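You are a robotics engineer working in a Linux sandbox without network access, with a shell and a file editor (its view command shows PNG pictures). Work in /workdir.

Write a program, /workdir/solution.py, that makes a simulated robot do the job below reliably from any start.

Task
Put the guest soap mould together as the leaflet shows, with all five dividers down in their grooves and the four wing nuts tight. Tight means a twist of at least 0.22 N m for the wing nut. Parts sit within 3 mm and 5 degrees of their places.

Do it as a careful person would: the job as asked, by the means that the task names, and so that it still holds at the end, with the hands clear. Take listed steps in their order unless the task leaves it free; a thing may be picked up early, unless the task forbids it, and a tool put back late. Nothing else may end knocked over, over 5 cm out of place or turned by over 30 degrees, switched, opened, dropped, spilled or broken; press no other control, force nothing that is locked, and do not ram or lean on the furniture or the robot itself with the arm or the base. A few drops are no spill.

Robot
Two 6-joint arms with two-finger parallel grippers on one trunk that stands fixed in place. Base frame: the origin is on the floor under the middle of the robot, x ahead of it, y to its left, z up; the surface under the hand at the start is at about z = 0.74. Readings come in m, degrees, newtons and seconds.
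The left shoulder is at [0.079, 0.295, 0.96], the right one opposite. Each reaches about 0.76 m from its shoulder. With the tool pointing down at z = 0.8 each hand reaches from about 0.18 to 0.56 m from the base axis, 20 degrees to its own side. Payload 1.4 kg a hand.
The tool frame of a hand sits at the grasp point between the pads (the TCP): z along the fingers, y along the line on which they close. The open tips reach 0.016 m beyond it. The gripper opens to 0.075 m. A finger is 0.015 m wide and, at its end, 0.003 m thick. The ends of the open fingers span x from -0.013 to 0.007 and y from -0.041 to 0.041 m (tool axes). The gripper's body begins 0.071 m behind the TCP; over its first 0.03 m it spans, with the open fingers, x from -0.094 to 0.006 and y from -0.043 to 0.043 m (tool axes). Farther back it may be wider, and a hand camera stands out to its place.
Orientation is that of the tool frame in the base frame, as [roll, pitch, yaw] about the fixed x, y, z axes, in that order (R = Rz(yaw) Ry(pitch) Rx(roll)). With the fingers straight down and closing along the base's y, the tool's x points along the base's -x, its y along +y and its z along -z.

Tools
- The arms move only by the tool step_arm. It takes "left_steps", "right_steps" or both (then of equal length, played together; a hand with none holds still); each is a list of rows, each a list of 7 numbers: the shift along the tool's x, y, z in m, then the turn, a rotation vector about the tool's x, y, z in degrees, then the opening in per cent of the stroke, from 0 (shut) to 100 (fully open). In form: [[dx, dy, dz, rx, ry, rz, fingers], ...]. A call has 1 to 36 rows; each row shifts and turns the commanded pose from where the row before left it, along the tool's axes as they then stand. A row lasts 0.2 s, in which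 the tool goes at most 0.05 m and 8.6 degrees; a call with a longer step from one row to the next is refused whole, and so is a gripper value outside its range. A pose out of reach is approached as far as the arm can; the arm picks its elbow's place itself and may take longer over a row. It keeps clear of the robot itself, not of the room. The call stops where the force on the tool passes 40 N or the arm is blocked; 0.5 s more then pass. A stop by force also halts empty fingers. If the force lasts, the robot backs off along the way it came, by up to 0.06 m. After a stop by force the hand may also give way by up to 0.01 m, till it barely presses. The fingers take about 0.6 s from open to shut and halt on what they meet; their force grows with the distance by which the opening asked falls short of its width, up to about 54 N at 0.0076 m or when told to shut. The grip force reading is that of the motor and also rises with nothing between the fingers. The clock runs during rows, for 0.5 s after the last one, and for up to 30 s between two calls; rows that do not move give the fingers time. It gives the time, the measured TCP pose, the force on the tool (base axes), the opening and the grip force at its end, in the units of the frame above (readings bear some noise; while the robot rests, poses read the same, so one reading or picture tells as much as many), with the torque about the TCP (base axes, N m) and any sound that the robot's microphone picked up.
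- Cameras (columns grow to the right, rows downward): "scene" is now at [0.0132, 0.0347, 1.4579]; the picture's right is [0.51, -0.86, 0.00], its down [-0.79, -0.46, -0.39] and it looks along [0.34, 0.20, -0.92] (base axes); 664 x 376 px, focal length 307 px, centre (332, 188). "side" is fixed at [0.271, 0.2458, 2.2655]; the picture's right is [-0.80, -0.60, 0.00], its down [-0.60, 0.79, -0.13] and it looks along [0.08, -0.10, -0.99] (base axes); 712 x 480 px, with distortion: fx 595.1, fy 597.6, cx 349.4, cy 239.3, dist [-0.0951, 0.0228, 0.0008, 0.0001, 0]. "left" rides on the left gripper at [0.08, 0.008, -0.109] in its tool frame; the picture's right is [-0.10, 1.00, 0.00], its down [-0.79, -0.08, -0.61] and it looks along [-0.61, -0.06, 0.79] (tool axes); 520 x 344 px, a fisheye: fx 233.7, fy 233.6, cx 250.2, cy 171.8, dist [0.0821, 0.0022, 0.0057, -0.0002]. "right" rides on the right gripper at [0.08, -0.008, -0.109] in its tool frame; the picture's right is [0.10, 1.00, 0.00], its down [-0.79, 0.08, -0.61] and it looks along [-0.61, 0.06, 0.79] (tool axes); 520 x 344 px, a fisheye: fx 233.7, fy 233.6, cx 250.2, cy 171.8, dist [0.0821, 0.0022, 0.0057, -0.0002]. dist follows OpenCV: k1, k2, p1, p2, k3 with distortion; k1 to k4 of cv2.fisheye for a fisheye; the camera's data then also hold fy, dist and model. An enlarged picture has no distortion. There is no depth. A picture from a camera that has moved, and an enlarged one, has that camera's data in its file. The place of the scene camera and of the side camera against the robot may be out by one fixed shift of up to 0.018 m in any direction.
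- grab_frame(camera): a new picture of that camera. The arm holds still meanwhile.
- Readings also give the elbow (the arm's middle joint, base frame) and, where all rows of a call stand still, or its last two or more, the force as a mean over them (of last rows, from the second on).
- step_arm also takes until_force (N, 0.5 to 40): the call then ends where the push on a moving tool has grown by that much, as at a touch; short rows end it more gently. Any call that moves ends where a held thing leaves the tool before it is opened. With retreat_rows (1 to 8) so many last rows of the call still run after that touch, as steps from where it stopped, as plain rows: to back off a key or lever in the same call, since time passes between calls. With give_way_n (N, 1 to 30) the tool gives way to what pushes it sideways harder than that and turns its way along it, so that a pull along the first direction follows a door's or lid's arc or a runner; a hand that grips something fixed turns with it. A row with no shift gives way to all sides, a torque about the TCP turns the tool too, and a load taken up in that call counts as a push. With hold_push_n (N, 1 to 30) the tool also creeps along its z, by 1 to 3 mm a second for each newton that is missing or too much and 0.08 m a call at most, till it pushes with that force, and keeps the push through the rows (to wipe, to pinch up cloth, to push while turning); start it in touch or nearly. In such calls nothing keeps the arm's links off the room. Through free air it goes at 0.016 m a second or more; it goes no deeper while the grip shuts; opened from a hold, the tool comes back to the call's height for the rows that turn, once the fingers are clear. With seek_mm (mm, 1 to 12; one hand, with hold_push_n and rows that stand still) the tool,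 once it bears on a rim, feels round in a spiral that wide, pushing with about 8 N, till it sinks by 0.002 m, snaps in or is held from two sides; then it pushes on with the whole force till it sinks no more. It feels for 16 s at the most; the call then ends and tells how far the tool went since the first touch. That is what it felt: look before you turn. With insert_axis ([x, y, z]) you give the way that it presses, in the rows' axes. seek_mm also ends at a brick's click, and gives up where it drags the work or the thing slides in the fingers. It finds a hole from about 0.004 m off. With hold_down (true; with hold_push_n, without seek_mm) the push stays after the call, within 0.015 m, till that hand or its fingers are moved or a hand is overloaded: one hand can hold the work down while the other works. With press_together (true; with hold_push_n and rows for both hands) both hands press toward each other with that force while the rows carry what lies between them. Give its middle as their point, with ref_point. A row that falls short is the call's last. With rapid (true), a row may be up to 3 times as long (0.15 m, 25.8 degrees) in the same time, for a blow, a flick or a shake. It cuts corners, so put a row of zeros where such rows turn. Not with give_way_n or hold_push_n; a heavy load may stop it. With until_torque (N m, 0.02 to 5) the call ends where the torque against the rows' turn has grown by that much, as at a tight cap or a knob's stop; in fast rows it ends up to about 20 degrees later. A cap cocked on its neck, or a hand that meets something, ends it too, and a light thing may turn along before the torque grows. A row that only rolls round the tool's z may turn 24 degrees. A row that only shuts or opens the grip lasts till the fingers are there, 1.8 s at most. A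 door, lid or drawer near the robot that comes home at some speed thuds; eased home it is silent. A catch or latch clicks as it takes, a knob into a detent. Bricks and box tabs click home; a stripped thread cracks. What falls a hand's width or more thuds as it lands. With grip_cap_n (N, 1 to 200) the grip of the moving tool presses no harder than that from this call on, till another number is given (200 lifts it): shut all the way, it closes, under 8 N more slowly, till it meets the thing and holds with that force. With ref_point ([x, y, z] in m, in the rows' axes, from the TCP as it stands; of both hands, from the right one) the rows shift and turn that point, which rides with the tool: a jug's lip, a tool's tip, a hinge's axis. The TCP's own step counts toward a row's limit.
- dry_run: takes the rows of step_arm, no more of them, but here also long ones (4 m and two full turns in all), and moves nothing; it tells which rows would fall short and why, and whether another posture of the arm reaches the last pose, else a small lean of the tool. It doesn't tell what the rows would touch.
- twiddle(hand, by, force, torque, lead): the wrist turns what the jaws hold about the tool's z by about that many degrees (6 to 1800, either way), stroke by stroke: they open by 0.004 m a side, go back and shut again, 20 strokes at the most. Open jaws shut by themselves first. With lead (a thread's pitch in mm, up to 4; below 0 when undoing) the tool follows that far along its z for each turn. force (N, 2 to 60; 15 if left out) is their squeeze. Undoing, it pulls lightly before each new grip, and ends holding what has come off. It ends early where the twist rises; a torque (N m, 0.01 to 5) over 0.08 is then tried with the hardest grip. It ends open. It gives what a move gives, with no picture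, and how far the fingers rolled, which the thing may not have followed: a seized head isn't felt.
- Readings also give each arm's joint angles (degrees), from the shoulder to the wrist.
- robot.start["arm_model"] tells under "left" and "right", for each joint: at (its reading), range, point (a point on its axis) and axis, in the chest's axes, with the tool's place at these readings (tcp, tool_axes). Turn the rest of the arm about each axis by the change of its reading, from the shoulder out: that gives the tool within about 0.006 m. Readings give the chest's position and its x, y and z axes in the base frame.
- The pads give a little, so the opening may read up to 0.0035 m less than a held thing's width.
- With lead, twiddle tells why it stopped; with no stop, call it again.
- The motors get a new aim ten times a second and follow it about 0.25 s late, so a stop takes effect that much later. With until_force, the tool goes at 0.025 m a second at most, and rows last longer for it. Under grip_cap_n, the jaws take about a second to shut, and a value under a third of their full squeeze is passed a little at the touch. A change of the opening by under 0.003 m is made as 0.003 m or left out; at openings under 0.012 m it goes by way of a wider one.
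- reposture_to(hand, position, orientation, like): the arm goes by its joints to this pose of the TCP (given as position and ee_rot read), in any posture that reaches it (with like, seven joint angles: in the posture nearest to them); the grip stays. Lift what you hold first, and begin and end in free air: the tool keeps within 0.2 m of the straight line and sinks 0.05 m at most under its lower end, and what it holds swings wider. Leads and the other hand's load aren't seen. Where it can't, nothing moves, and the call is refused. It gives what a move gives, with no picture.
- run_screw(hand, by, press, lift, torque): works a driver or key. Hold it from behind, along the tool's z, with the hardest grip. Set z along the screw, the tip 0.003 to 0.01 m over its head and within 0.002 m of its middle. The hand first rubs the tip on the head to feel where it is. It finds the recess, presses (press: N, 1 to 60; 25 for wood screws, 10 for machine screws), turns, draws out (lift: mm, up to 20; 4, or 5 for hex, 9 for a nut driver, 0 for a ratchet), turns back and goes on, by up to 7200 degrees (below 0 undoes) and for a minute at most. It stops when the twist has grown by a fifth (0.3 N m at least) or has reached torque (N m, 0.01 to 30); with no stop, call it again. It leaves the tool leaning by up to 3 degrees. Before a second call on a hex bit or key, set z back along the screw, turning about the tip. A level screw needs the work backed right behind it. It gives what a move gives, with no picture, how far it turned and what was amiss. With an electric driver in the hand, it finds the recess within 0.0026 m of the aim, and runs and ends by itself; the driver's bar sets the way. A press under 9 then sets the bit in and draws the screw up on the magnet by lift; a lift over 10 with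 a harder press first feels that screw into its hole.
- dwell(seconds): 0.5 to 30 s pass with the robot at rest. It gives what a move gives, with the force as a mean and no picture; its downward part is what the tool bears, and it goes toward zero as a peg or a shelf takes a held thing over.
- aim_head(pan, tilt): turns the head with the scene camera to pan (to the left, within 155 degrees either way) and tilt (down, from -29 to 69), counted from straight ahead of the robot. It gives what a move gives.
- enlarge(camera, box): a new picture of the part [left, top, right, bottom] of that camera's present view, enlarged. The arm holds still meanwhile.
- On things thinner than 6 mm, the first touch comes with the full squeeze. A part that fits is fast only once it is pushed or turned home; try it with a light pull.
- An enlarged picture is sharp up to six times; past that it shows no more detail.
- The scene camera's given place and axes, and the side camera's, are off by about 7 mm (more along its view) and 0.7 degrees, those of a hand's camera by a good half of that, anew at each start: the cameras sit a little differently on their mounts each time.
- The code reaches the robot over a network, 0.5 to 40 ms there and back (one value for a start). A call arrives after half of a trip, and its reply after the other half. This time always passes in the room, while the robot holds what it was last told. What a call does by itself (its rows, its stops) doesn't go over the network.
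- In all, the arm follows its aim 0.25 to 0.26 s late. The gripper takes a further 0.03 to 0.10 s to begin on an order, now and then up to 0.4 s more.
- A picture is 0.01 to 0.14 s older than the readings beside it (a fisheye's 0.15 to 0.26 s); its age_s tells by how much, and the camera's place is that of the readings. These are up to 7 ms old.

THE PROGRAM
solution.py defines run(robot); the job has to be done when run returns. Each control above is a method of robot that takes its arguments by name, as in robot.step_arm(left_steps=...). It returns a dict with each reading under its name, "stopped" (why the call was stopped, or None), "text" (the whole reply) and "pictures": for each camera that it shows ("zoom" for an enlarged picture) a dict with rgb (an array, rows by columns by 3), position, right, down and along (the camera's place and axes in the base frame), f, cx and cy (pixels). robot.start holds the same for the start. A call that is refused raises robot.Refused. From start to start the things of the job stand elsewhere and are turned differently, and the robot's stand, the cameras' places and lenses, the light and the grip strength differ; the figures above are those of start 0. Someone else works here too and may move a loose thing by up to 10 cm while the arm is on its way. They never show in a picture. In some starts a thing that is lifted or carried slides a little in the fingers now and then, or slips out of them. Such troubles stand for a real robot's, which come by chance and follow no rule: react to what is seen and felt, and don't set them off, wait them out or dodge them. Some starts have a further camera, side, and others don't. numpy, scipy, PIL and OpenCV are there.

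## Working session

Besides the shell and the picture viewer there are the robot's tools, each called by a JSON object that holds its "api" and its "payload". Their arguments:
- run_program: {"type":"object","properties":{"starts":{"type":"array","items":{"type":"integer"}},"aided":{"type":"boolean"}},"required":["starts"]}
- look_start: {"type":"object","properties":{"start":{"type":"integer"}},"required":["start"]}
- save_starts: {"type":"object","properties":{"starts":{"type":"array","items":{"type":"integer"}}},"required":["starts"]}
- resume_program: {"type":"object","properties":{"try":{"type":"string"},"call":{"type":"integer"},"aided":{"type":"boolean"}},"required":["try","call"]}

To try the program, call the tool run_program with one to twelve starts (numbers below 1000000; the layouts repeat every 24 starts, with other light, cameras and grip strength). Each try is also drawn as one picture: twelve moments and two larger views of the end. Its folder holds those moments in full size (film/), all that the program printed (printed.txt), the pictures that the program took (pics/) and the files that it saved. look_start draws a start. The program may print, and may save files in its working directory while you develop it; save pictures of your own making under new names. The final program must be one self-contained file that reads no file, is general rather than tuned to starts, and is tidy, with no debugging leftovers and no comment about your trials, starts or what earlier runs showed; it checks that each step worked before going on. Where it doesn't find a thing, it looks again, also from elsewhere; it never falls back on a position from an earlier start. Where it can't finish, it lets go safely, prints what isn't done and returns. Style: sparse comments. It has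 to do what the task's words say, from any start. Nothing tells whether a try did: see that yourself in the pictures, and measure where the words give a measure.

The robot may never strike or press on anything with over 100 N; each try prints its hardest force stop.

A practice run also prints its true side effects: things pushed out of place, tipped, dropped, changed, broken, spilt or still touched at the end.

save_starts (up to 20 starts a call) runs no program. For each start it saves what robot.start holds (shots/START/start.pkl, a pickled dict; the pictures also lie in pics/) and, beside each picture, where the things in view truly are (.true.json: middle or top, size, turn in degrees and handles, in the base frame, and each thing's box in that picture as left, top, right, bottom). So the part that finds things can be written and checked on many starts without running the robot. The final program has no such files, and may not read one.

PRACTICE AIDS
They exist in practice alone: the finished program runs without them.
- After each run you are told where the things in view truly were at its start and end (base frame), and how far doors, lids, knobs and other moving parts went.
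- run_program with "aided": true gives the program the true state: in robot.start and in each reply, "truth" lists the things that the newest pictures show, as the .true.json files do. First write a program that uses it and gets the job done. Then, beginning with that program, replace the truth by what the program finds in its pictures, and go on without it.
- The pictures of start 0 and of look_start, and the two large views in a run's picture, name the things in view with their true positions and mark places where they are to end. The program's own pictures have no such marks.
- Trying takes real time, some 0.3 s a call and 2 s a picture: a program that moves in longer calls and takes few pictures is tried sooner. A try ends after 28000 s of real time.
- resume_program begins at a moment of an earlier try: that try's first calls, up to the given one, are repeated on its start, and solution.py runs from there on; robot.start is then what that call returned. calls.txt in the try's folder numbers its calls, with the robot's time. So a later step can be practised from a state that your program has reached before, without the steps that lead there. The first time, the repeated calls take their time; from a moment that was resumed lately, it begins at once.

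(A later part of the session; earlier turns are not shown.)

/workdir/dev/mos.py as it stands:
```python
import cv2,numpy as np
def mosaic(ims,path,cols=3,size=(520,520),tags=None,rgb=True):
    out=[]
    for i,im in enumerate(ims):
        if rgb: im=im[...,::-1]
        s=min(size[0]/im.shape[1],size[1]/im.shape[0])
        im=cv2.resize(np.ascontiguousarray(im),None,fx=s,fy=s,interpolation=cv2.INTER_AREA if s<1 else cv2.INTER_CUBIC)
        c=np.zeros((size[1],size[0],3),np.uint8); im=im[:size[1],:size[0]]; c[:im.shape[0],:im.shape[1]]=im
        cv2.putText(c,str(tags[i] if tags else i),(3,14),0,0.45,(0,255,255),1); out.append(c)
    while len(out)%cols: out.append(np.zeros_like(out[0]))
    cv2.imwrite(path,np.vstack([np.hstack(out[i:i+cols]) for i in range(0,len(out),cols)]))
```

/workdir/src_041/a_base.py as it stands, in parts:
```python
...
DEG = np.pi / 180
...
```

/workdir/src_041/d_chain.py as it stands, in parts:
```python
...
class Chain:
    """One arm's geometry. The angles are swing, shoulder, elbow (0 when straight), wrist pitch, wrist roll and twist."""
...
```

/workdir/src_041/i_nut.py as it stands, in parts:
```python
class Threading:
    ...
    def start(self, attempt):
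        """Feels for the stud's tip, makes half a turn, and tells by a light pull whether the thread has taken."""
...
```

```bash
cd /workdir && cat > solution.py <<'E'
def run(robot):
    print(robot.start["text"][:1500])
E
cat dev/aid.py; cat src/c_vision.py
```

```text
exec(open('/workdir/dev/lib.py').read())
import traceback
LOG=open('log.txt','w'); NPIC=[0]; T0=time.time(); CALLS=[0]
def log(*a): print('%4d %4d'%(time.time()-T0,CALLS[0]),*a,file=LOG,flush=True)
START=int(os.getcwd().split('start')[-1].split('_')[0]) if 'start' in os.getcwd() else 0
def snap(fit,view,tag):
    NPIC[0]+=1; mosaic([draw(fit,p) for p in view.pictures],f'fit{NPIC[0]:03d}.jpg',cols=len(view.pictures),size=(900,700) if len(view.pictures)>1 else (1040,690))
_fit=Eyes.fit
def fit_logged(self,arm,view,*a,tag='',**k):
    T=arm.tool.T.copy(); old={p:p.T.copy() for p in self.parts}; f=_fit(self,arm,view,*a,**k); snap(f,view,tag)
    log(f'  . fit{NPIC[0]}',arm.hand[0],(untwist(inv(T)@arm.tool.T)/U).round(1),' '.join('%s:%.2f/%d'%(p.kind[:2],*f.support(p)) for p in f.nodes[1:] if sum(m['rim'].sum() for m in f.matches if m['part'] is p)>15))
    if arm.held and arm.held in f.nodes: log('  .    held change',untwist(inv(old[arm.held])@arm.held.T)/U,'sd',np.sqrt(np.diag(f.doubt(arm.held)))/U,'%.2f/%d'%f.support(arm.held))
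    return f
Eyes.fit=fit_logged
KNOWN={'stopped','text','clock','position','ee_rot','force','torque','gripper_width','grip_force','joint angles','elbow','chest position','chest axes','head pan, tilt','pictures','truth','mean force'}
TRUTH=[]; BASE=[]; SHOTS=[]
def true_error(job,p):
    c=[t for t in TRUTH if KEY.get(t['name'])==KEY_OF.get(p.kind,p.kind)]
    if not c or not BASE: return None
    b=BASE[0]; Tb=flat(*b['centre'][:2],yaw_of(job.base.world)+wrap(b['yaw']*DEG-yaw_of(job.base.world),np.pi),b['foot_top_z'][0]); M=job.base.world@inv(Tb)
    t=min(c,key=lambda t:np.linalg.norm(apply(M,t['centre'])-p.middle)); X=apply(p.world,p.shape.hull.corners)[:,2]-job.base.world[2,3]+b['foot_top_z'][0]
    return np.r_[apply(inv(p.world),apply(M,t['centre']))-UP*p.shape.size[2]/2,np.array(t['foot_top_z'])-(X.min(),X.max()),t.get('tilt',0)*MM,np.arccos(min(p.world[2,2],1))/DEG*MM]/MM
_study=Hands.study
def study(self,arm):
    p=arm.held; st=dict(kind=p.kind,T=p.T.copy(),gripped=p.gripped.copy(),cam=arm.camera.T.copy(),width=arm.width)
    f=_study(self,arm); after=p.T; e=true_error(self,p); p.T=st['T']; e0=true_error(self,p); p.T=after
    if e is not None:
        log('  TRUE-model',p.kind,'before',e0.round(1),'after',e.round(1)); st.update(e0=e0,e=e,after=after,shots=SHOTS[-2:],hue=self.eyes.hues[arm.hand],tool=arm.tool.T)
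        pickle.dump(st,open(f'study{NPIC[0]:03d}.pkl','wb'))
    return f
Hands.study=study
_insert=Hands.insert
def insert(self,move):
    _insert(self,move); e=true_error(self,move.part)
    if e is not None: log('  TRUE-placed',e.round(1))
Hands.insert=insert
def say(m):
    g=GRASPS[m.part.kind]; return '%s%s %s c%.1f dx%d l%d%s'%(m.part.kind,'>%d'%m.slot if m.slot is not None else ' RELAY',m.arm.hand[0],m.cost,g.along[m.grasp],g.lean[m.grasp],' tip%d/%d'%tuple(np.round(m.tip[::2]/DEG)) if m.tip is not None and m.tip.any() else '') if m.arm else 'impossible '+m.part.kind
class Counted:
    def __init__(s,r): s.r=r; s.start=r.start; s.Refused=r.Refused
    def __getattr__(s,n):
        f=getattr(s.r,n)
        def g(**k):
            CALLS[0]+=1; r=f(**k)
            if r.get('truth'): TRUTH[:]=r['truth'] if isinstance(r['truth'],list) else r['truth']['things']; BASE[:]=[t for t in TRUTH if t['name']=='mould base'] or BASE
            for k in r.get('pictures',{}): SHOTS.append(r['pictures'][k]); del SHOTS[:-4]
            if r.get('stopped') and 'torque grew' not in r['stopped']: log('  !',n,r['stopped'][:150])
            if 'sound' in r.get('text','').lower() or 'heard' in r.get('text','').lower(): log('  ! sound',[l for l in r['text'].split('\n') if 'sound' in l.lower() or 'heard' in l.lower()])
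            return r
        return g
def checkpoint(job):
    st=dict(parts=[(p.kind,p.T,p.slot,p.nominal,job.parts.index(p.parent) if p.parent in job.parts else None) for p in job.parts],
        arms=[{k:v for k,v in a.__dict__.items() if k in('chain','calibration','aim','q','slack','opening','width')}|dict(cam=a.camera.T,tool=a.tool.T) for a in job.arms],
        done=[p.done for p in job.parts],place=job.place,pulls=job.pulls_left,mount=job.survey.mount,head=job.survey.head,hues=job.eyes.hues,cam=job.survey.camera.T,clutter=job.survey.clutter,table=job.survey.table,working=job.working and job.working.hand,calibrated=[a.hand for a in job.calibrated])
    for a in st['arms']: a['chain']=a['chain'].__dict__; a['calibration']=(a['calibration'].state,a['calibration'].cov)
    import gzip; pickle.dump(st,gzip.open(f'cp{CALLS[0]}.pkl','wb',1)); log('checkpoint')
def restore(robot,path):
    import gzip; st=pickle.load(gzip.open(path,'rb')); reply=robot.start; robot.start=pickle.load(open(f'/workdir/shots/{START%24}/start.pkl','rb'))
    CALLS[0]=int(path.split('cp')[-1][:-4]); job=Job(robot)
    for k,T,slot,nom,_ in st['parts']: p=Part(k,T); p.slot=slot; p.nominal=nom; job.parts.append(p)
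    for p,r in zip(job.parts,st['parts']): p.parent=None if r[4] is None else job.parts[r[4]]
    for a,d in zip(job.arms,st['arms']):
        a.chain.__dict__.update(d.pop('chain')); a.calibration.state,a.calibration.cov=d.pop('calibration'); a.camera.T=d.pop('cam'); a.tool.T=d.pop('tool'); a.__dict__.update(d)
    for p,d in zip(job.parts,st.get('done',[p.slot is not None for p in job.parts])): p.done=d
    job.place,job.pulls_left,job.survey.mount,job.survey.head=st.get('place',job.base.T),st.get('pulls',0),st.get('mount',np.eye(4)),st.get('head')
    job.eyes.hues=st['hues']; job.survey.camera=Node(st['cam']); job.survey.clutter=st['clutter']; job.survey.table=st['table']
    job.working=([a for a in job.arms if a.hand==st['working']]+[None])[0]; job.calibrated=[a for a in job.arms if a.hand in st['calibrated']]
    return job
def nut_shortcut(full=1):
    _stroke,_screw=Threading.stroke,Hands.screw; n=[0]
    def stroke(self):
        self.count=getattr(self,'count',0)+1
        return _stroke(self) or (n[0]>=full and self.count>=1)
    def screw(self,move):
        _screw(self,move)
        if n[0]>=full: move.part.done=True
        n[0]+=move.part.done
    Threading.stroke,Hands.screw=stroke,screw
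def dump(job,views,spot):
    import gzip
    pickle.dump(dict(spot=spot,views=[(v.camera.T,{k:(x.astype(np.float16) if k=='rgb' else x) for k,x in v.pictures[0].__dict__.items() if k!='grain'},[b.T for b in v.hiding]) for v in views],parts=[(p.kind,p.world) for p in job.parts],truth=list(TRUTH),base=list(BASE)),gzip.open(f'hunt{CALLS[0]}.pkl','wb',1))
KEY_OF=dict(on_edge='bar')

# ---------------------------------------------------------------- pictures

# Hues as (log red/green, log blue/green), counted from the table's hue: class, two ends of a line, spread.
HUES = [(GREEN, (-0.01, 0.02), (0.02, -0.06), 0.04), (GREY, (0.11, 0.14), (0.20, -0.08), 0.045),
        (WOOD, (0.29, -0.24), (0.58, -0.95), 0.075), (BROWN, (0.32, 0.03), (0.55, -0.27), 0.055),
        (YELLOW, (0.30, -1.05), (0.42, -2.6), 0.10), (BLUE, (-0.08, 0.36), (-0.65, 0.85), 0.10),
        (OTHER, (0.38, 0.16), (0.9, 0.45), 0.04), (OTHER, (-0.25, -0.25), (-0.9, -0.75), 0.08),
        (OTHER, (0.25, 0.5), (0.8, 1.2), 0.08)]


def hue_table():
    a, b = np.meshgrid(np.arange(-100, 101) / 100, np.arange(-280, 131) / 100, indexing="ij")
    X = np.dstack([a, b])
    table = np.zeros(a.shape + (OTHER + 1,))
    for kind, p, q, spread in HUES:
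        p, d = np.array(p), np.subtract(q, p)
        along = np.clip((X - p) @ d / (d @ d), 0, 1)
        table[..., kind] += (1 + np.sum((X - p - along[..., None] * d) ** 2, -1) / (4 * spread ** 2)) ** -4.0
    table[..., OTHER] += 1e-4
    return (table / table.sum(-1, keepdims=True)).astype(np.float32)


HUE_TABLE = hue_table()


def log_colour(rgb):
    v = np.log(rgb + 4.0)
    return v[..., 0] - v[..., 1], v[..., 2] - v[..., 1], v[..., 1]


class Picture:
    def __init__(self, shot, hue=None):
        self.rgb = cv2.GaussianBlur(shot["rgb"].astype(np.float32), (0, 0), 0.7)
        self.size = np.array(self.rgb.shape[1::-1])
        self.focal = np.array([shot["f"], shot.get("fy", shot["f"])])
        self.centre = np.array([shot["cx"], shot["cy"]]) - 0.5
        self.fisheye = shot["dist"] if shot.get("model") == "fisheye" else None
        self.given = pose(nearest_rotation(np.array([shot["right"], shot["down"], shot["along"]]).T), shot["position"])
        self.find_table(hue)

    def find_table(self, hue):
        """The table's hue and brightness set the white balance."""
        a, b, light = (v.ravel() for v in log_colour(cv2.resize(self.rgb, None, fx=0.25, fy=0.25, interpolation=cv2.INTER_AREA)))
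        lit = light > 3.4
        if hue is None:
            count = np.histogram2d(a[lit], b[lit], bins=(50, 70), range=((-0.35, 0.15), (-0.55, 0.15)))[0]
            count = cv2.GaussianBlur(count, (0, 0), 1.5)
            peaks = np.argwhere((count == cv2.dilate(count, np.ones((5, 5)))) & (count > 0.12 * count.max()))
            hue = peaks[0] / 100 + (-0.345, -0.545) if len(peaks) else np.array([-0.12, -0.2])
        near = lit & (np.hypot(a - hue[0], (b - hue[1]) / 1.5) < 0.045)
        self.hue = np.array([np.median(a[near]), np.median(b[near])]) if near.mean() > 0.03 else hue
        self.light = np.median(light[near]) if near.mean() > 0.03 else np.percentile(light, 60) - 0.3

    def classify(self, rgb, strict=False):
        """How well each colour suits each class; unless strict, very dark wood passes for brown."""
        a, b, light = log_colour(rgb)
        i = np.clip((a - self.hue[0]) * 100 + 100.5, 0, 200).astype(int)
        j = np.clip((b - self.hue[1]) * 100 + 280.5, 0, 410).astype(int)
        p = HUE_TABLE[i, j]
        light = light - self.light
        white = p[..., GREY] * np.clip((light + 0.35) / 0.3, 0, 1)
        black = (p[..., GREY] + 0.5 * p[..., OTHER]) * np.clip((-0.3 - light) / 0.3, 0, 1)
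        if not strict:
            p[..., BROWN] += p[..., WOOD] * np.clip((-0.7 - light) / 0.3, 0, 1) * (b - self.hue[1] > -0.42)
        return np.concatenate([p, np.stack([white, black, np.ones_like(white)], -1)], -1)

    @cached_property
    def grain(self):
        """The direction of the edges as a doubled angle, of length one where they are clear."""
        gx, gy = (cv2.Sobel(self.rgb, -1, *d, scale=0.125) for d in ((1, 0), (0, 1)))
        xx, yy, xy = (gx * gx).sum(2), (gy * gy).sum(2), (gx * gy).sum(2)
        return np.dstack([xx - yy, 2 * xy]) / (xx + yy + (0.018 * (np.linalg.norm(self.rgb, axis=2) + 25)) ** 2)[..., None]

    def project(self, X):
        """Pixels of points given in the camera's frame."""
        if self.fisheye is None:
            return X[..., :2] / np.maximum(X[..., 2:], 1e-4) * self.focal + self.centre
        r = np.maximum(np.hypot(X[..., 0], X[..., 1]), 1e-9)
        t = np.arctan2(r, X[..., 2])
        bent = t * np.polyval(np.r_[self.fisheye[::-1], 1.0], np.minimum(t * t, 2.0))
        return X[..., :2] * (bent / r)[..., None] * self.focal + self.centre

    def inside(self, uv, margin=0):
        ok = np.all((uv >= margin) & (uv <= self.size - 1 - margin), -1)
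        if self.fisheye is not None:
            ok &= np.linalg.norm((uv - self.centre) / self.focal, axis=-1) < 1.12
        return ok

    def sample(self, uv):
        uv = uv.astype(np.float32)
        return cv2.remap(self.rgb, uv[..., 0], uv[..., 1], cv2.INTER_LINEAR, borderMode=cv2.BORDER_REPLICATE)


# ---------------------------------------------------------------- model fitting

class Node:
    """A frame or a part, placed relative to its parent, with a belief about where it is."""

    def __init__(self, T, shape=None, parent=None):
        self.T, self.shape, self.parent = T, shape, parent

    @property
    def world(self):
        return self.T if self.parent is None else self.parent.world @ self.T

    def chain(self):
        return [self] + ([] if self.parent is None else self.parent.chain())

    def attach(self, parent):
        T = self.world
        self.parent, self.T = parent, T if parent is None else inv(parent.world) @ T


def frozen(node):
    return Node(node.world, node.shape)


class View:
    """Pictures taken from one place; `hiding` are bodies that are in the way but are not fitted."""

    def __init__(self, camera, pictures, hiding=()):
        self.camera, self.pictures, self.hiding = camera, pictures, list(hiding)


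def hidden(part, eye, X, inset):
    T = inv(part.world)
    eye, X = apply(T, eye), apply(T, X)
    near = part.shape.hull.blocks(eye, X, inset)
    if near.any() and len(part.shape.solids) > 1:
        near[near] = np.any([solid.blocks(eye, X[near], inset) for solid in part.shape.solids], 0)
    return near


def visible_edges(part, view, others):
    """The part's edge points that the camera sees: place, outward direction (part's frame), kind and colour."""
    rows = part.shape.rows
    eye = apply(inv(part.world), view.camera.world[:3, 3])
    P, along, a, b = rows[:, :3], rows[:, 3:6], rows[:, 6:9], rows[:, 9:12]
    radius, kind = rows[:, 12:13], rows[:, 13]
    sight = unit(eye - P)
    fa, fb = np.sum(a * sight, 1), np.sum(b * sight, 1)
    out = unit(np.cross(along, sight))
    rod, hole = kind == ROD, kind == HOLE
    out *= np.where(rod, a[:, 0], np.sign(np.sum(out * np.where(hole[:, None], b, a + b), 1)))[:, None]
    rim = np.minimum(fa, fb) < 0.0
    held = part.parent is not None and part.parent is view.camera.parent and part.shape.colour != BLACK
    bisector = unit(a + b)
    axis = P - radius * bisector / np.maximum(np.sum(bisector * a, 1, keepdims=True), 0.5)
    X = np.where(rod[:, None], P + radius * out, axis + radius * np.where(rim[:, None], out, bisector))
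    keep = np.where(hole | (kind == RING), fa > 0.3, rod | np.where(rim, np.maximum(fa, fb) > 0.0, np.minimum(fa, fb) > (0.05 if held else 0.15)))
    keep &= np.abs(np.sum(along * sight, 1)) < 0.96
    index = np.flatnonzero(keep)
    world = apply(part.world, X[index])
    exempt = (kind[index] != PLAIN) & (part.shape.colour != STEEL)
    eye = view.camera.world[:3, 3]
    beyond = world + 0.12 * unit(world - eye) + 0.001 * out[index] @ part.world[:3, :3].T
    seen = ~hidden(part, eye, world, max(0.45 * MM, 0.35 * part.shape.rounding)) | exempt
    alike = np.zeros(len(index), bool)
    for other in others:
        if other is not part:
            seen &= ~hidden(other, eye, world, -0.3 * MM)
            if other.shape.colour == part.shape.colour:
                alike |= hidden(other, eye, beyond, 0.0)
    for other in view.hiding:
        seen &= ~hidden(other, eye, world, -1.0 * MM)
    index, alike = index[seen], alike[seen]
    return dict(X=X[index], along=along[index], out=out[index], rim=rim[index] & ~alike & (kind[index] == PLAIN),
                kind=kind[index], colour=rows[index, 14].astype(int), freedom=np.sqrt(1 - 0.97 * held * out[index, 1] ** 2))


def find_edges(picture, T, edges, reach):
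    """Looks across each edge point for the nearest likely edge of the picture, within about `reach` metres."""
    X = apply(T, edges["X"])
    uv = picture.project(X)
    tangent = unit(picture.project(X + 1e-4 * edges["along"] @ T[:3, :3].T) - uv)
    normal = np.c_[-tangent[:, 1], tangent[:, 0]]
    scale = np.sum((picture.project(X + 1e-4 * edges["out"] @ T[:3, :3].T) - uv) * normal, 1) / 1e-4
    normal *= np.sign(scale)[:, None]
    scale = np.abs(scale)
    index = np.flatnonzero(picture.inside(uv, 4) & (X[:, 2] > 0.02))
    if not len(index):
        return None
    uv, tangent, normal, scale = uv[index], tangent[index], normal[index], scale[index]
    spread = np.clip(np.maximum(reach * edges["freedom"][index], 0.45 * MM) * scale, 1.0, 45)
    half = int(np.ceil(2 * spread.max())) + 4
    s = np.arange(-half, half + 1.0)
    line = uv[:, None] + s[None, :, None] * normal[:, None]
    width = np.clip(0.0004 * scale, 0.7, 3)[:, None, None] * tangent[:, None]
    rgb = sum(picture.sample(line + k * width) for k in (-1, 0, 1)) / 3
    slope = np.linalg.norm(rgb[:, 2:] - rgb[:, :-2], axis=2)
    contrast = (slope / (np.linalg.norm(rgb[:, 1:-1], axis=2) + 25))[:, 2:-2]
    classes = picture.classify(rgb)
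    colour = edges["colour"][index, None]
    own = np.take_along_axis(classes, colour[..., None], 2)[..., 0]
    own = own + (colour == YELLOW) * 0.4 * classes[..., WOOD] + (colour == BROWN) * 0.3 * classes[..., WOOD]
    inner = np.maximum.reduce([own[:, :-6], own[:, 1:-5], own[:, 2:-4]])
    outer = np.minimum(own[:, 6:], own[:, 5:-1])
    darker = rgb[:, 5:-1].sum(2) < rgb[:, 1:-5].sum(2)
    rim, kind = edges["rim"][index, None], edges["kind"][index, None]
    fits = np.where(rim, inner * (1 - 0.92 * outer), np.where(kind == HOLE, inner * darker, 0.5 * np.minimum(inner, np.maximum(outer, 0.2))))
    fits = np.where(colour == STEEL, 0.8, np.where((colour == GREY) & ~rim, 0.5 * np.maximum(inner, outer), fits))
    s = s[3:-3]
    peak = (slope[:, 2:-2] >= slope[:, 1:-3]) & (slope[:, 2:-2] > slope[:, 3:-1]) & picture.inside(line[:, 3:-3], 1)
    worth = peak * fits * np.clip((contrast - 0.015) / 0.08, 0, 1)
    score = worth * (0.6 + contrast) * np.exp(-0.5 * (s / spread[:, None]) ** 2) * (np.abs(s) <= 2 * spread[:, None] + 0.5)
    best = score.argmax(1)
    k = np.arange(len(best))
    lo, mid, hi = (slope[k, best + i] for i in (1, 2, 3))
    offset = s[best] + np.clip(0.5 * (lo - hi) / np.minimum(lo - 2 * mid + hi, -1e-6), -0.5, 0.5)
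    return dict(index=index, normal=normal, scale=scale, uv=uv + offset[:, None] * normal,
                worth=np.where(score[k, best] > 0, worth[k, best], 0.0))


class Fit:
    """Moves the loose nodes until the parts' edges lie on those in the views.

    `loose` maps a node to its sigmas or covariance, or to a pair of that and its expected pose.
    """

    def __init__(self, views, parts, loose, scenery=(), reaches=(4, 2, 1, 0.5)):
        self.nodes = list(loose)
        self.priors = [v if isinstance(v, tuple) else (v, n.T.copy()) for n, v in loose.items()]
        others = list(parts) + [p for p in scenery if p not in parts]
        edges = None
        for i, reach in enumerate(reaches):
            if i % 2 == 0:
                edges = [(view, part, visible_edges(part, view, others)) for view in views for part in parts]
            self.matches = []
            for view, part, e in edges:
                for picture in view.pictures:
                    m = find_edges(picture, inv(view.camera.world) @ part.world, e, reach * MM)
                    if m is not None:
                        m.update(view=view, part=part, picture=picture, X=e["X"][m["index"]], rim=e["rim"][m["index"]],
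                                 outline=(e["rim"] | (e["colour"] == GREY))[m["index"]], across=np.abs(e["along"][m["index"], 0]) < 0.99)
                        self.matches.append(m)
            for narrow in (1.0, 0.5, 0.3):
                self.step(reach * MM * narrow)

    def step(self, tolerance):
        n = 6 * len(self.nodes)
        H, g = np.zeros((n, n)), np.zeros(n)
        for m in self.matches:
            camera, picture = m["view"].camera, m["picture"]
            world = apply(m["part"].world, m["X"])
            X = apply(inv(camera.world), world)
            uv = picture.project(X)
            error = np.sum((uv - m["uv"]) * m["normal"], 1)
            slope = np.stack([np.sum((picture.project(X + 1e-5 * e) - uv) * m["normal"], 1) / 1e-5 for e in np.eye(3)], 1)
            slope = slope @ camera.world[:3, :3].T
            noise = np.hypot(0.35, m["scale"] * np.where(m["rim"], 0.10, 0.25) * MM)
            weight = m["worth"] / (1 + (error / np.hypot(noise, tolerance * m["scale"])) ** 2) ** 2 / noise ** 2 / 6
            J = np.zeros((len(X), n))
            for sign, chain in ((1, m["part"].chain()), (-1, camera.chain())):
                for node in chain:
                    if node in self.nodes:
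                        k = 6 * self.nodes.index(node)
                        local = slope @ node.world[:3, :3]
                        J[:, k:k + 6] += sign * np.hstack([local, np.cross(apply(inv(node.world), world), local)])
            H += J.T @ (J * weight[:, None])
            g += J.T @ (weight * error)
            m.update(error=error, J=J, weight=weight, slope=slope)
        for k, (node, (sigma, expected)) in enumerate(zip(self.nodes, self.priors)):
            k = slice(6 * k, 6 * k + 6)
            A = np.kron(np.eye(2), expected[:3, :3].T @ node.T[:3, :3])
            W = A.T @ np.linalg.inv(sigma if sigma.ndim == 2 else np.diag(sigma ** 2 + 1e-12))
            H[k, k] += W @ A
            g[k] += W @ untwist(inv(expected) @ node.T)
        self.cov = np.linalg.inv(H)
        for node, d in zip(self.nodes, (-self.cov @ g).reshape(-1, 6)):
            node.T = node.T @ twist(d)

    def support(self, *parts, across=False):
        """The share of the parts' outline, or of their crosswise edges, that lies on edges of the picture; and how many points do."""
        hits = [((m["worth"] > 0.15) & (np.abs(m["error"]) < np.hypot(0.8, 0.5 * MM * m["scale"])))[m["across" if across else "outline"]]
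                for m in self.matches if m["part"] in parts]
        hits = np.concatenate(hits) if hits else np.zeros(0)
        return (hits.mean() if len(hits) else 0.0), int(hits.sum())

    def doubt(self, node):
        k = 6 * self.nodes.index(node)
        return self.cov[k:k + 6, k:k + 6]


def swing_onto(view, parts, node, span=7 * DEG):
    """Turns `node` about the camera so that the parts' outlines meet their colours in the first picture."""
    picture, Tc = view.pictures[0], view.camera.world
    maps = cv2.GaussianBlur(picture.classify(picture.rgb), (0, 0), 2.0)
    X, sign, colour = [], [], []
    for part in parts:
        e = visible_edges(part, view, parts)
        for side in (-1, 1):
            X.append(apply(inv(Tc) @ part.world, e["X"] + side * 0.003 * e["out"])[e["rim"]][::3])
            colour.append(e["colour"][e["rim"]][::3])
            sign.append(np.full(len(X[-1]), -side))
    X, sign, colour = np.vstack(X), np.concatenate(sign), np.concatenate(colour)
    keep = picture.inside(picture.project(X), 10)
    X, sign, colour = X[keep], sign[keep], colour[keep]
    best = np.zeros(3)
    for half, n, rolls in ((span, 17, 5), (span / 6, 7, 5)):
        steps = np.linspace(-half, half, n)
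        turns = best + np.array([(a, b, c) for a in steps for b in steps for c in np.linspace(-half, half, rolls) * 0.7])
        uv = picture.project(X @ Rotation.from_rotvec(turns).as_matrix())
        u, v = np.clip(uv + 0.5, 0, picture.size - 1).astype(int).transpose(2, 0, 1)
        best = turns[np.argmax((maps[v, u, colour] * sign).sum(1))]
    node.T = Tc @ pose(rot(best)) @ inv(Tc) @ node.T


def grid(x=0.0, y=0.0, z=0.0, step=0.5 * MM):
    axes = [np.arange(-round(v / step), round(v / step) + 1) * step for v in (x, y, z)]
    return np.stack(np.meshgrid(*axes, indexing="ij"), -1).reshape(-1, 3)


def search(view, part, others, turns, shifts, step=0.5 * MM, pictures=(-1,), lengthwise=1.0, reluctance=0.0, stiff=1.0):
    """Moves the part, and what it carries, by the turn and shift in its own frame at which its edges best follow the pictures'."""
    pictures, start = [view.pictures[i] for i in pictures], part.T
    frame = inv(view.camera.world) @ part.world
    fields = [cv2.GaussianBlur(p.grain, (0, 0), max(0.5, 0.4 * step * p.focal[0] / np.linalg.norm(frame[:3, 3]))) for p in pictures]
    group = [(part, np.eye(4))] + [(p, p.T) for p in others if p.parent is part]
    best, least = (-1.0, start), [10] * len(pictures)
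    for k, R in enumerate([np.eye(4)] + turns):
        part.T = start @ R
        edges = [(frame @ R @ T, visible_edges(p, view, others)) for p, T in group]
        X = np.vstack([apply(T, e["X"]) for T, e in edges])
        along = np.vstack([e["along"] @ T[:3, :3].T for T, e in edges])
        weights = np.concatenate([np.where(np.abs(e["along"][:, 0]) > 0.99, lengthwise, 1.0) for _, e in edges])
        X, along, weights = (v[::1 + len(weights) // 400] for v in (X, along, weights))
        totals = np.maximum([p.inside(p.project(X)) @ weights for p in pictures], least)
        if k == 0:
            least = np.maximum(0.8 * totals, 10)
        elif len(X) > 10:
            score = -reluctance * np.sqrt(np.linalg.norm(shifts * stiff, axis=1) / 0.01 + np.linalg.norm(rotvec(R[:3, :3])) / (6 * DEG))
            for picture, field, total in zip(pictures, fields, totals):
                t = unit(picture.project(X + 1e-4 * along) - picture.project(X))
                uv = picture.project(X + (shifts @ frame[:3, :3].T)[:, None]).astype(np.float32)
                found = cv2.remap(field, uv[..., 0], uv[..., 1], cv2.INTER_LINEAR)
                score += (found[..., 0] * (t[:, 1] ** 2 - t[:, 0] ** 2) - found[..., 1] * 2 * t[:, 0] * t[:, 1]) @ weights / total / len(pictures)
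            best = max(best, (score.max(), start @ pose(p=shifts[score.argmax()]) @ R), key=lambda b: b[0])
    part.T = best[1]
    return best[0]


def carve(colour, views, parts, spot, step=4 * MM):
    """The largest body near a spot that has this colour in at least two views, and another colour in none."""
    X = np.moveaxis(np.mgrid[-38:39, -38:39, :32], 0, -1) * step + (*spot[:2], TABLE + step / 2)
    votes = np.zeros(X.shape[:3])
    for view in views:
        picture, eye, left = view.pictures[0], view.camera.world[:3, 3], votes >= 0
        uv = picture.project(apply(inv(view.camera.world), X[left]))
        u, v = np.clip(uv + 0.5, 0, picture.size - 1).astype(int).T
        seen = picture.inside(uv, 2) & ~np.any([hidden(p, eye, X[left], -MM) for p in parts + view.hiding], 0)
        known = np.any([hidden(p, eye, eye + 3 * (X[left] - eye), -MM) for p in parts if p.shape.colour == colour], 0)
        votes[left] += seen * np.where(picture.classify(picture.rgb[v, u], strict=True)[:, colour] > 0.25, ~known, -np.inf).clip(-9)
    bodies, count = label(votes >= 2)
    return X[bodies == 1 + np.bincount(bodies.ravel())[1:].argmax()] if count else np.zeros((0, 3))


def locate(shape, views, parts, spot):
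    """The pose of a long part that may lie any way up, or None."""
    X = carve(shape.colour, views, parts, spot)
    log("   carved", len(X))
    if len(X) < 150:
        return None
    axis = np.linalg.eigh(np.cov(X.T))[1][:, -1]
    side = unit(np.cross(UP, axis))
    frame = pose(np.c_[axis, side, np.cross(axis, side)], X.mean(0))
    best = (0.0, None)
    for along, roll in product((0, -0.018, 0.018), range(0, 180, 30)):
        node = Node(frame @ shift(along) @ turn(x=roll * DEG) @ shift(z=-shape.size[2] / 2), shape)
        for _ in range(2):
            fit = Fit(views, [node], {node: sigmas(8, 8, 8, 20, 8, 8)}, parts, (6, 4, 2, 1))
        score = fit.support(node)[0] * (2 + fit.support(node, across=True)[0]) / 3
        log("    try", along, roll, "%.2f/%d" % fit.support(node), "%.2f/%d" % fit.support(node, across=True), node.T[:3, 3] * 1000, node.T[2, :3])
        best = max(best, (score, node.T), key=lambda b: b[0])
    return best[1] if best[0] > 0.45 else None


def turns_about(point, axis, degrees):
    return [pose(p=point) @ pose(rot(np.multiply(axis, a * DEG))) @ pose(p=np.negative(point)) for a in degrees]


def groove_side(view, wall, others):
    """How much more the wall's top is notched on its grooved side than on the other, from -1 to 1."""
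    picture, (x, w, d) = view.pictures[0], wall.shape.grooves.T
    contrast = []
    for side in (1, -1):
        spots = np.array([np.c_[x + k * (w / 2 + 3 * MM), side * (wall.shape.size[1] / 2 - 0.55 * d), np.full(len(x), WALL_H)] for k in (-1, 0, 1)])
        X = apply(wall.world, spots)
        uv = picture.project(apply(inv(view.camera.world), X))
        seen = picture.inside(uv, 2).all(0)
        for other in list(others) + view.hiding:
            if other is not wall:
                seen &= ~hidden(other, view.camera.world[:3, 3], X.reshape(-1, 3), -MM).reshape(3, -1).any(0)
        rgb = np.log(picture.sample(uv) + 10)
        contrast.append(np.where(seen, np.linalg.norm(rgb[::2] - rgb[1], axis=2).min(0), np.nan))
    both = np.isfinite(contrast).all(0)
    a, b = np.array(contrast)[:, both].sum(1)
    return (a - b) / (a + b + 0.15)
```

{"api": "resume_program", "payload": {"try": "041_start121", "call": 239, "aided": true}}

```text
start 121: the program ran to its end; ended at 565 s after 0 calls; force stops 0; side effects: none; picture: runs/042_start121/film.png
truly, at the start (base frame, m): mould base middle [0.564, 0.087, 0.783], turned 92.0 degrees; long mould wall middle [0.42, 0.265, 0.761], turned -178.0 degrees; short mould wall middle [0.335, 0.435, 0.761], turned -73.0 degrees; clamp bar middle [0.33, 0.109, 0.747], turned 99.0 degrees; long mould wall middle [0.535, 0.307, 0.761], turned 180.0 degrees; short mould wall middle [0.672, 0.401, 0.761], turned -88.0 degrees; clamp bar middle [0.407, 0.132, 0.747], turned -77.0 degrees; long divider middle [0.539, -0.121, 0.771], turned 2.0 degrees; long divider middle [0.54, -0.156, 0.771], turned 2.0 degrees; short divider middle [0.541, -0.191, 0.771], turned 2.0 degrees; short divider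 middle [0.542, -0.226, 0.771], turned 2.0 degrees; short divider middle [0.543, -0.261, 0.771], turned 2.0 degrees; wing nut middle [0.431, -0.076, 0.749], turned -50.0 degrees; wing nut middle [0.357, -0.051, 0.749], turned 69.0 degrees; wing nut middle [0.71, -0.075, 0.749], turned -23.0 degrees; wing nut middle [0.386, -0.199, 0.749], turned -77.0 degrees
truly, at the end (base frame, m): mould base middle [0.395, 0.042, 0.783], turned 90.0 degrees; long mould wall middle [0.468, 0.041, 0.781], turned 90.0 degrees; short mould wall middle [0.335, 0.435, 0.761], turned -73.0 degrees; clamp bar middle [0.461, 0.431, 0.747], turned 166.0 degrees; long mould wall middle [0.515, 0.296, 0.749], turned -125.0 degrees; short mould wall middle [0.672, 0.401, 0.761], turned -88.0 degrees; clamp bar middle [0.33, -0.2, 0.747], turned -90.0 degrees; long divider middle [0.539, -0.121, 0.771], turned 2.0 degrees; long divider middle [0.54, -0.156, 0.771], turned 2.0 degrees; short divider middle [0.541, -0.191, 0.771], turned 2.0 degrees; short divider middle [0.542, -0.226, 0.771], turned 2.0 degrees; short divider middle [0.543, -0.261, 0.771], turned 2.0 degrees; wing nut middle [0.421, -0.257, 0.749], turned -120.0 degrees; wing nut middle [0.407, -0.138, 0.749], turned 0.0 degrees; wing nut middle [0.71, -0.075, 0.749], turned -23.0 degrees; wing nut middle [0.386, -0.199, 0.749], turned -77.0 degrees
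clock: 564.8
left_position: [0.5482, 0.2797, 0.8483]
left_ee_rot: [-177.9, 8.3, -110.8]
left_force: [0.2, 0.2, -0.3]
left_torque: [-0.01, 0.0, -0.04]
left_gripper_width: 0.0
left_grip_force: 40.1
left_joint angles: [0.0, 53.4, 0.0, 55.9, 65.7, 97.0, 68.7]
left_elbow: [0.2921, 0.2999, 1.1169]
right_position: [0.1172, -0.5218, 1.017]
right_ee_rot: [180.0, 1.0, 104.7]
right_force: [-0.3, 0.6, -0.5]
right_torque: [0.02, 0.0, 0.0]
right_gripper_width: 0.0327
right_grip_force: 0.2
right_joint angles: [-75.5, -0.3, 0.0, 96.2, 83.0, 90.0, -0.2]
right_elbow: [0.0648, -0.3182, 1.224]
left joints allow a turn about the tool's z of: [190.0, -40.0]
chest position: [-0.0001, -0.0001, 0.96]
chest axes: [[1.0, 0.0, 0.0], [0.0, 1.0, 0.0], [0.0, 0.0, 1.0]]
head pan, tilt: [14.9, 58.0]
stopped in row 13 (left hand): the held thing left the tool; the commanded pose is now the measured one
```

```bash
cd /workdir && cp dev/built.py solution.py; grep -h " took " runs/*/log.txt | awk '{print $4}' | sort | uniq -c; grep -l "slipped out" runs/*/log.txt | while read f; do echo $f $(grep "slipped out" $f | cut -c1-60); done; for r in runs/041_*; do echo $r $(wc -l < $r/calls.txt) $(tail -1 $r/calls.txt) scenes $(ls $r/pics | grep -c scene.png); done
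```

```text
    199 bar
    142 blue
    135 long
    262 nut
      1 on_edge
    116 short
    104 yellow
runs/027_start0/log.txt raise Trouble(f"the {arm.held.shape.name} slipped out") <run_path>.Trouble: the clamp bar slipped out
runs/027_start8/log.txt raise Trouble(f"the {arm.held.shape.name} slipped out") <run_path>.Trouble: the wing nut slipped out
runs/031_start27/log.txt 162 31 TROUBLE the clamp bar slipped out
runs/032_start38/log.txt 1172 458 TROUBLE the clamp bar slipped out
runs/032_start39/log.txt 1333 504 TROUBLE the clamp bar slipped out
runs/032_start40/log.txt 1196 422 TROUBLE the clamp bar slipped out
runs/034_start39/log.txt 1350 1136 TROUBLE the clamp bar slipped out
runs/035_start47/log.txt 2573 840 TROUBLE the wing nut slipped out
runs/035_start51/log.txt 2349 727 TROUBLE the wing nut slipped out
runs/035_start63/log.txt 2354 805 TROUBLE the wing nut slipped out
runs/036_start71/log.txt 233 90 TROUBLE the wing nut slipped out
runs/039_start104/log.txt 1229 425 TROUBLE the long divider slipped out
runs/041_start120 715 715 1595.7 s step_arm scenes 2
runs/041_start121 402 402 1009.7 s enlarge scenes 18
runs/041_start122 727 727 1596.0 s step_arm scenes 2
runs/041_start123 796 796 1797.1 s step_arm scenes 2
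runs/041_start124 816 816 1831.2 s step_arm scenes 2
runs/041_start125 853 853 1846.6 s step_arm scenes 3
runs/041_start126 848 848 1890.2 s step_arm scenes 2
runs/041_start127 753 753 1616.9 s step_arm scenes 2
```

```bash
cd /workdir && ls dev; cat dev/lib.py dev/build.py; python3 - <<'E'
exec(open('/workdir/dev/lib.py').read())
st=pickle.load(open('shots/1/start.pkl','rb'))
c=Chain(st,'left'); print(c.limits/DEG, c.links, c.hand, c.root, c.offset)
E
```

```text
__pycache__
aid.py
an1.py
an2.py
an3.py
an4.py
att.py
build.py
built.py
clr.py
col.py
cp.py
dims.py
drop.py
exp_ins.py
exp_nut.py
exp_nut2.py
fake.py
kin.py
lib.py
mm.py
mos.py
sl.py
st.py
st1.py
st2.py
st3.py
stub.py
sub.py
t1.py
t10.py
t11.py
t12.py
t13.py
t14.py
t15.py
t16.py
t17.py
t2.py
t3.py
t4.py
t5.py
t6.py
t7.py
t8.py
t9.py
top.py
tq.py
tr.sh
import glob,pickle,json,sys,os,time
for _f in sorted(glob.glob('/workdir/src/*.py')): exec(compile(open(_f).read(),_f,'exec'))
sys.path.insert(0,'/workdir/dev')
from mos import mosaic
np.set_printoptions(precision=2,suppress=True,linewidth=200)
def truth(s):
    T={}
    for f in glob.glob(f'/workdir/shots/{s%24}/pics/*.true.json'):
        for t in json.load(open(f))['things']: T[(t['name'],tuple(t['centre']))]=t
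    return [T[k] for k in sorted(T)]
KEY={'mould base':'base','long mould wall':'long','short mould wall':'short','clamp bar':'bar','long divider':'yellow','short divider':'blue','wing nut':'nut'}
def true_parts(things,S):
    out=[]
    for t in things:
        k=KEY[t['name']]
        if k in S: out.append(Node(flat(*t['centre'][:2],t['yaw']*DEG,t['foot_top_z'][0]),S[k]))
    return out
def draw(fit,picture,z=2):
    im=cv2.resize(np.clip(picture.rgb,0,255).astype(np.uint8),None,fx=z,fy=z,interpolation=cv2.INTER_CUBIC)
    for m in fit.matches:
        if m['picture'] is not picture: continue
        uv=picture.project(apply(inv(m['view'].camera.world)@m['part'].world,m['X']))
        ok=(m['worth']>0.15)&(np.abs(m['error'])<np.hypot(0.8,0.5*MM*m['scale']))
        for p,o,r in zip(uv,ok,m['rim']):
            cv2.circle(im,tuple(int(v) for v in ((p+0.5)*z-0.5)*16),16,((0,255,0) if r else (0,255,255)) if o else ((255,0,0) if r else (255,0,255)),-1,cv2.LINE_AA,4)
    return im
PAL=np.array([(0,90,0),(120,120,120),(255,170,80),(130,40,20),(255,255,0),(0,80,255),(255,0,255),(255,255,255),(0,0,0),(0,0,0)],np.float32)
def classmap(p):
    c=p.classify(p.rgb).copy(); c[...,GREY]-=c[...,WHITE]+c[...,BLACK]; c[...,STEEL]=0
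    return np.clip(c@PAL,0,255).astype(np.uint8)
def add_rack(parts,S):
    dv=[p for p in parts if 'divider' in p.shape.name]
    c=np.mean([p.T[:3,3] for p in dv],0); parts.append(Node(flat(c[0],c[1],yaw_of(dv[0].T)),S['rack'])); return parts
def group_shots(o):
    G=[]
    for tag,r,p in o:
        if p.get('model')=='fisheye': G.append([p])
        else: G[-1].append(p)
    return G
S=SHAPES
def wire(im,picture,Tc,part,z=1,col=(255,0,0),others=None):
    e=visible_edges(part,View(Node(Tc),[]),others or [part]); uv=picture.project(apply(inv(Tc)@part.world,e['X']))
    for p in uv[picture.inside(uv)]: cv2.circle(im,tuple(int(v) for v in ((p+0.5)*z-0.5)*16),16,col,-1,cv2.LINE_AA,4)
def hull(im,picture,Tc,T,solid,z=1,col=(255,255,0)):
    c=solid.corners; X=np.vstack([c[i]+(c[j]-c[i])*np.linspace(0,1,8)[:,None] for i in range(len(c)) for j in range(i)])
    uv=picture.project(apply(inv(Tc)@T,X)); h=cv2.convexHull(np.clip((uv+0.5)*z-0.5,-9999,9999).astype(np.float32)); cv2.polylines(im,[(h*16).astype(np.int32)],True,col,1,cv2.LINE_AA,4)
def bright(picture,z=1): return cv2.resize(np.clip(255*(picture.rgb/255.)**0.65,0,255).astype(np.uint8),None,fx=z,fy=z,interpolation=cv2.INTER_CUBIC)
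def read_pose(r,h): return pose(Rotation.from_euler('xyz',r[h+'_ee_rot'],degrees=True).as_matrix(),r[h+'_position'])
MOUNT={}
_st=pickle.load(open('/workdir/shots/0/start.pkl','rb'))
for _h in HANDS: MOUNT[_h]=inv(read_pose(_st,_h))@Picture(_st['pictures'][_h]).given
U=sigmas(1,1,1,1,1,1)
import glob,re,sys,ast
src=''.join(open(f).read() for f in sorted(glob.glob('/workdir/src/*.py')))
out=[]
for l in src.split('\n'):
    s=l.strip()
    if s.startswith(('log(','self.say(','checkpoint(')) or s.endswith('# dev'): continue
    out.append(l)
t='\n'.join(out)
t=re.sub(r'\n{3,}(?=    def |    @)','\n\n',t); t=re.sub(r'\n{4,}','\n\n\n',t).rstrip()+'\n'
tree=ast.parse(t)
for f in ast.walk(tree):
    if isinstance(f,ast.FunctionDef):
        st={n.id for n in ast.walk(f) if isinstance(n,ast.Name) and isinstance(n.ctx,ast.Store)}|{a.arg for a in f.args.args}
        ld={n.id for n in ast.walk(f) if isinstance(n,ast.Name) and isinstance(n.ctx,ast.Load)}
        u=st-ld-{'_','self'}
        if u: print('unused in',f.name,u)
names=[n.name for n in ast.walk(tree) if isinstance(n,(ast.FunctionDef,ast.ClassDef))]+[x.id for n in tree.body if isinstance(n,ast.Assign) for g in n.targets for x in ast.walk(g) if isinstance(x,ast.Name)]
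print('never used:',[n for n in names if len(re.findall(r'\b%s\b'%n,t))<2])
import builtins
defined=set(names)|set(dir(builtins))|{(a.asname or a.name) for n in ast.walk(tree) if isinstance(n,(ast.Import,ast.ImportFrom)) for a in n.names}|{n.id for n in ast.walk(tree) if isinstance(n,ast.Name) and isinstance(n.ctx,ast.Store)}|{n.arg for n in ast.walk(tree) if isinstance(n,ast.arg)}|{n.name for n in ast.walk(tree) if isinstance(n,ast.ExceptHandler)}
print('undefined:',{n.id for n in ast.walk(tree) if isinstance(n,ast.Name)}-defined, 'lines',t.count('\n'),'longest',max(map(len,t.split('\n'))))
open(sys.argv[1] if len(sys.argv)>1 else '/workdir/dev/built.py','w').write(t)
[[-160.5   160.5 ]
 [ -88.01  117.99]
 [ -11.76  161.24]
 [ -74.24  101.76]
 [ -88.     88.  ]
 [-118.    118.  ]] [0.26 0.25 0.07] [ 0.04 -0.    0.17] [0.06 0.3  0.96] 0.02003397114902585
```

```bash
cd /workdir && grep -n -B22 -A14 "slipped out" runs/039_start104/log.txt | grep -v " \. " | cut -c1-190; cat dev/drop.py; cat src/i_nut.py | head -5; ls runs/039_start104 | head -20
```

```text
325-1178  401   shaken [-14.32  -1.16  -1.46  35.09  56.25] [-0.3  0.3  0.6]
326-1187  402   lowered [-0.88  1.6   1.65 28.68 30.94] [ 0.8  1.1 -1.9]
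327-1189  403   down [-1.14  1.52  1.36 19.15 19.58] [-0.6  0.9 -0.7]
328-1191  404   down [-0.22  0.74  0.85  3.19  4.05] [0.7 0.4 0. ]
329-1196  406   down [-0.58  1.49  1.85 -2.7  -2.51] [ 0.3  0.5 -0.3]
331-1204  412   aside 53 scores 0.74 0.22
333-1205  412   placed short [ 0.21  0.28 -0.16 -0.29  0.25 -0.07] [ 0.14 -0.46] 0.92/55 across 0.67/14
334-1205  412   TRUE-placed [-0.4 -0.3  1.2  1.4  0.3  0.   0.6]
335-1205  412 checkpoint
336-1206  412 MOVE yellow>1 r c0.3 dx14 l-18
338-1212  415   confirm yellow 0.97/151 across 0.92/83
339-1213  416    reach [ 1.93  1.33  2.89 -0.24  0.42  0.06] [ 1.93  1.33  2.89 -0.24  0.42  0.06] [1.9 1.5 1.2]
341-1215  418   confirm yellow 0.87/147 across 0.77/76
342-1216  419    reach [-0.87 -0.22 -1.19 -0.27 -0.07  0.04] [-0.87 -0.22 -1.19 -0.27 -0.07  0.04] [ 1.  -1.1  1.4]
343-1219  421 took yellow [ 0.69  0.   -5.2  -0.    6.81  0.  ] width 0.0019 49.6
344-1221  423   reference [ 2.24 -0.05  0.01  0.1   1.1   0.06]
345-1223  424 INJECT offset 8 6 [ 1.09  0.83 -5.44 -0.11  6.88  0.  ]
346-1229  425   ! step_arm stopped in row 12 (right hand): the held thing left the tool; the commanded pose is now the measured one
347:1229  425 TROUBLE the long divider slipped out
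348-1243  438   review base 0.5579937304075235
349-1243  438   review rack 0.07366771159874608
350-1282  438 STOCK ['yellow'] [('bar', [0.394, -0.326]), ('bar', [0.38, -0.221]), ('nut', [0.417, -0.273]), ('nut', [0.333, 0.184]), ('nut', [0.344, -0.275]), ('nut', [0.469, -0.267])]
351-1302  449   review base 0.5787815126050421
352-1302  449   review rack 0.4024556616643929
353-1350  449 STOCK ['yellow'] [('bar', [0.394, -0.326]), ('bar', [0.38, -0.221]), ('nut', [0.333, 0.184]), ('nut', [0.417, -0.274]), ('nut', [0.343, -0.276]), ('nut', [0.47, -0.265])]
354-1372  460   review base 0.5724789915966386
355-1372  460   review rack 0.4423963133640553
356-1499  460 STOCK ['yellow'] [('bar', [0.394, -0.326]), ('bar', [0.38, -0.221]), ('nut', [0.417, -0.274]), ('nut', [0.333, 0.185]), ('nut', [0.345, -0.275]), ('nut', [0.469, -0.267])]
357-1517  471   review base 0.5619146722164412
358-1517  471   review rack 0.47238372093023256
359-1556  471 STOCK ['yellow'] [('bar', [0.394, -0.326]), ('bar', [0.38, -0.221]), ('nut', [0.333, 0.184]), ('nut', [0.417, -0.273]), ('nut', [0.345, -0.275]), ('nut', [0.47, -0.266])]
360-1556  471 checkpoint
361-1557  471 MOVE yellow>0 r c1.1 dx26 l-26
exec(open('/workdir/dev/aid.py').read())
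def practise(robot,cp,seed,n,kind='bar',lo=0.55):
    job=restore(Counted(robot),cp); rng=np.random.default_rng(seed); left=[n]; _deliver=Job.deliver
    def deliver(self,move):
        if move.part.kind==kind and (move.slot is not None or lo<0.5):
            if not left[0]: raise SystemExit
            left[0]-=1; arm=move.arm; part=move.part
            goal=(Mating(self.eyes,move).hover() if kind!='nut' else Threading(self.eyes,move).aim(14)) if move.slot is not None else shift(z=0.02)@move.goal@inv(part.T)
            goal=shift(*rng.normal(0,0.012,2))@goal@turn(z=rng.normal(0,0.2))
            poses=self.route(arm,goal); k=max(int(len(poses)*rng.uniform(lo,1.0)),3); poses=poses[:k]
            arm.along([poses[0]],0.012,list(poses[2:-1:2])+[poses[-1]],[poses[-1]]); arm.held=None; part.attach(None); part.lost=True
            log('DROP at',part.middle*1000); arm.jaws(0.06); raise Lost('dropped on purpose')
        return _deliver(self,move)
    Job.deliver=deliver
    _stock=Job.take_stock
    def stock(self):
        _stock(self); log('  truth',[(t['centre'],t.get('yaw'),t.get('tilt'),t['foot_top_z']) for t in TRUTH if KEY.get(t['name'])==kind])
    Job.take_stock=stock
    unsure=False; bad=0
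    try:
        for _ in range(60):
            try:
                if unsure or any(p.lost for p in job.parts): job.take_stock()
                unsure=False; job.step()
            except Trouble as e:
                log('TROUBLE',e.args[0]); unsure=True; bad=0 if 'purpose' in e.args[0] else bad+1
                if bad>2: break
                if isinstance(e,Stuck): job.place=None
                elif job.move: job.planner.discourage(job.move) if bad else None
    except SystemExit: pass
    except Exception: log(traceback.format_exc())
    log('END')


class Threading:
    """Starts a held nut on its stud and runs it down. Heights are in mm over the stud's tip, angles in degrees clockwise."""

calls.txt
cp111.pkl
cp12.pkl
cp125.pkl
cp139.pkl
cp160.pkl
cp173.pkl
cp188.pkl
cp225.pkl
cp244.pkl
cp272.pkl
cp297.pkl
cp327.pkl
cp386.pkl
cp412.pkl
cp471.pkl
cp512.pkl
cp559.pkl
cp57.pkl
cp603.pkl
```

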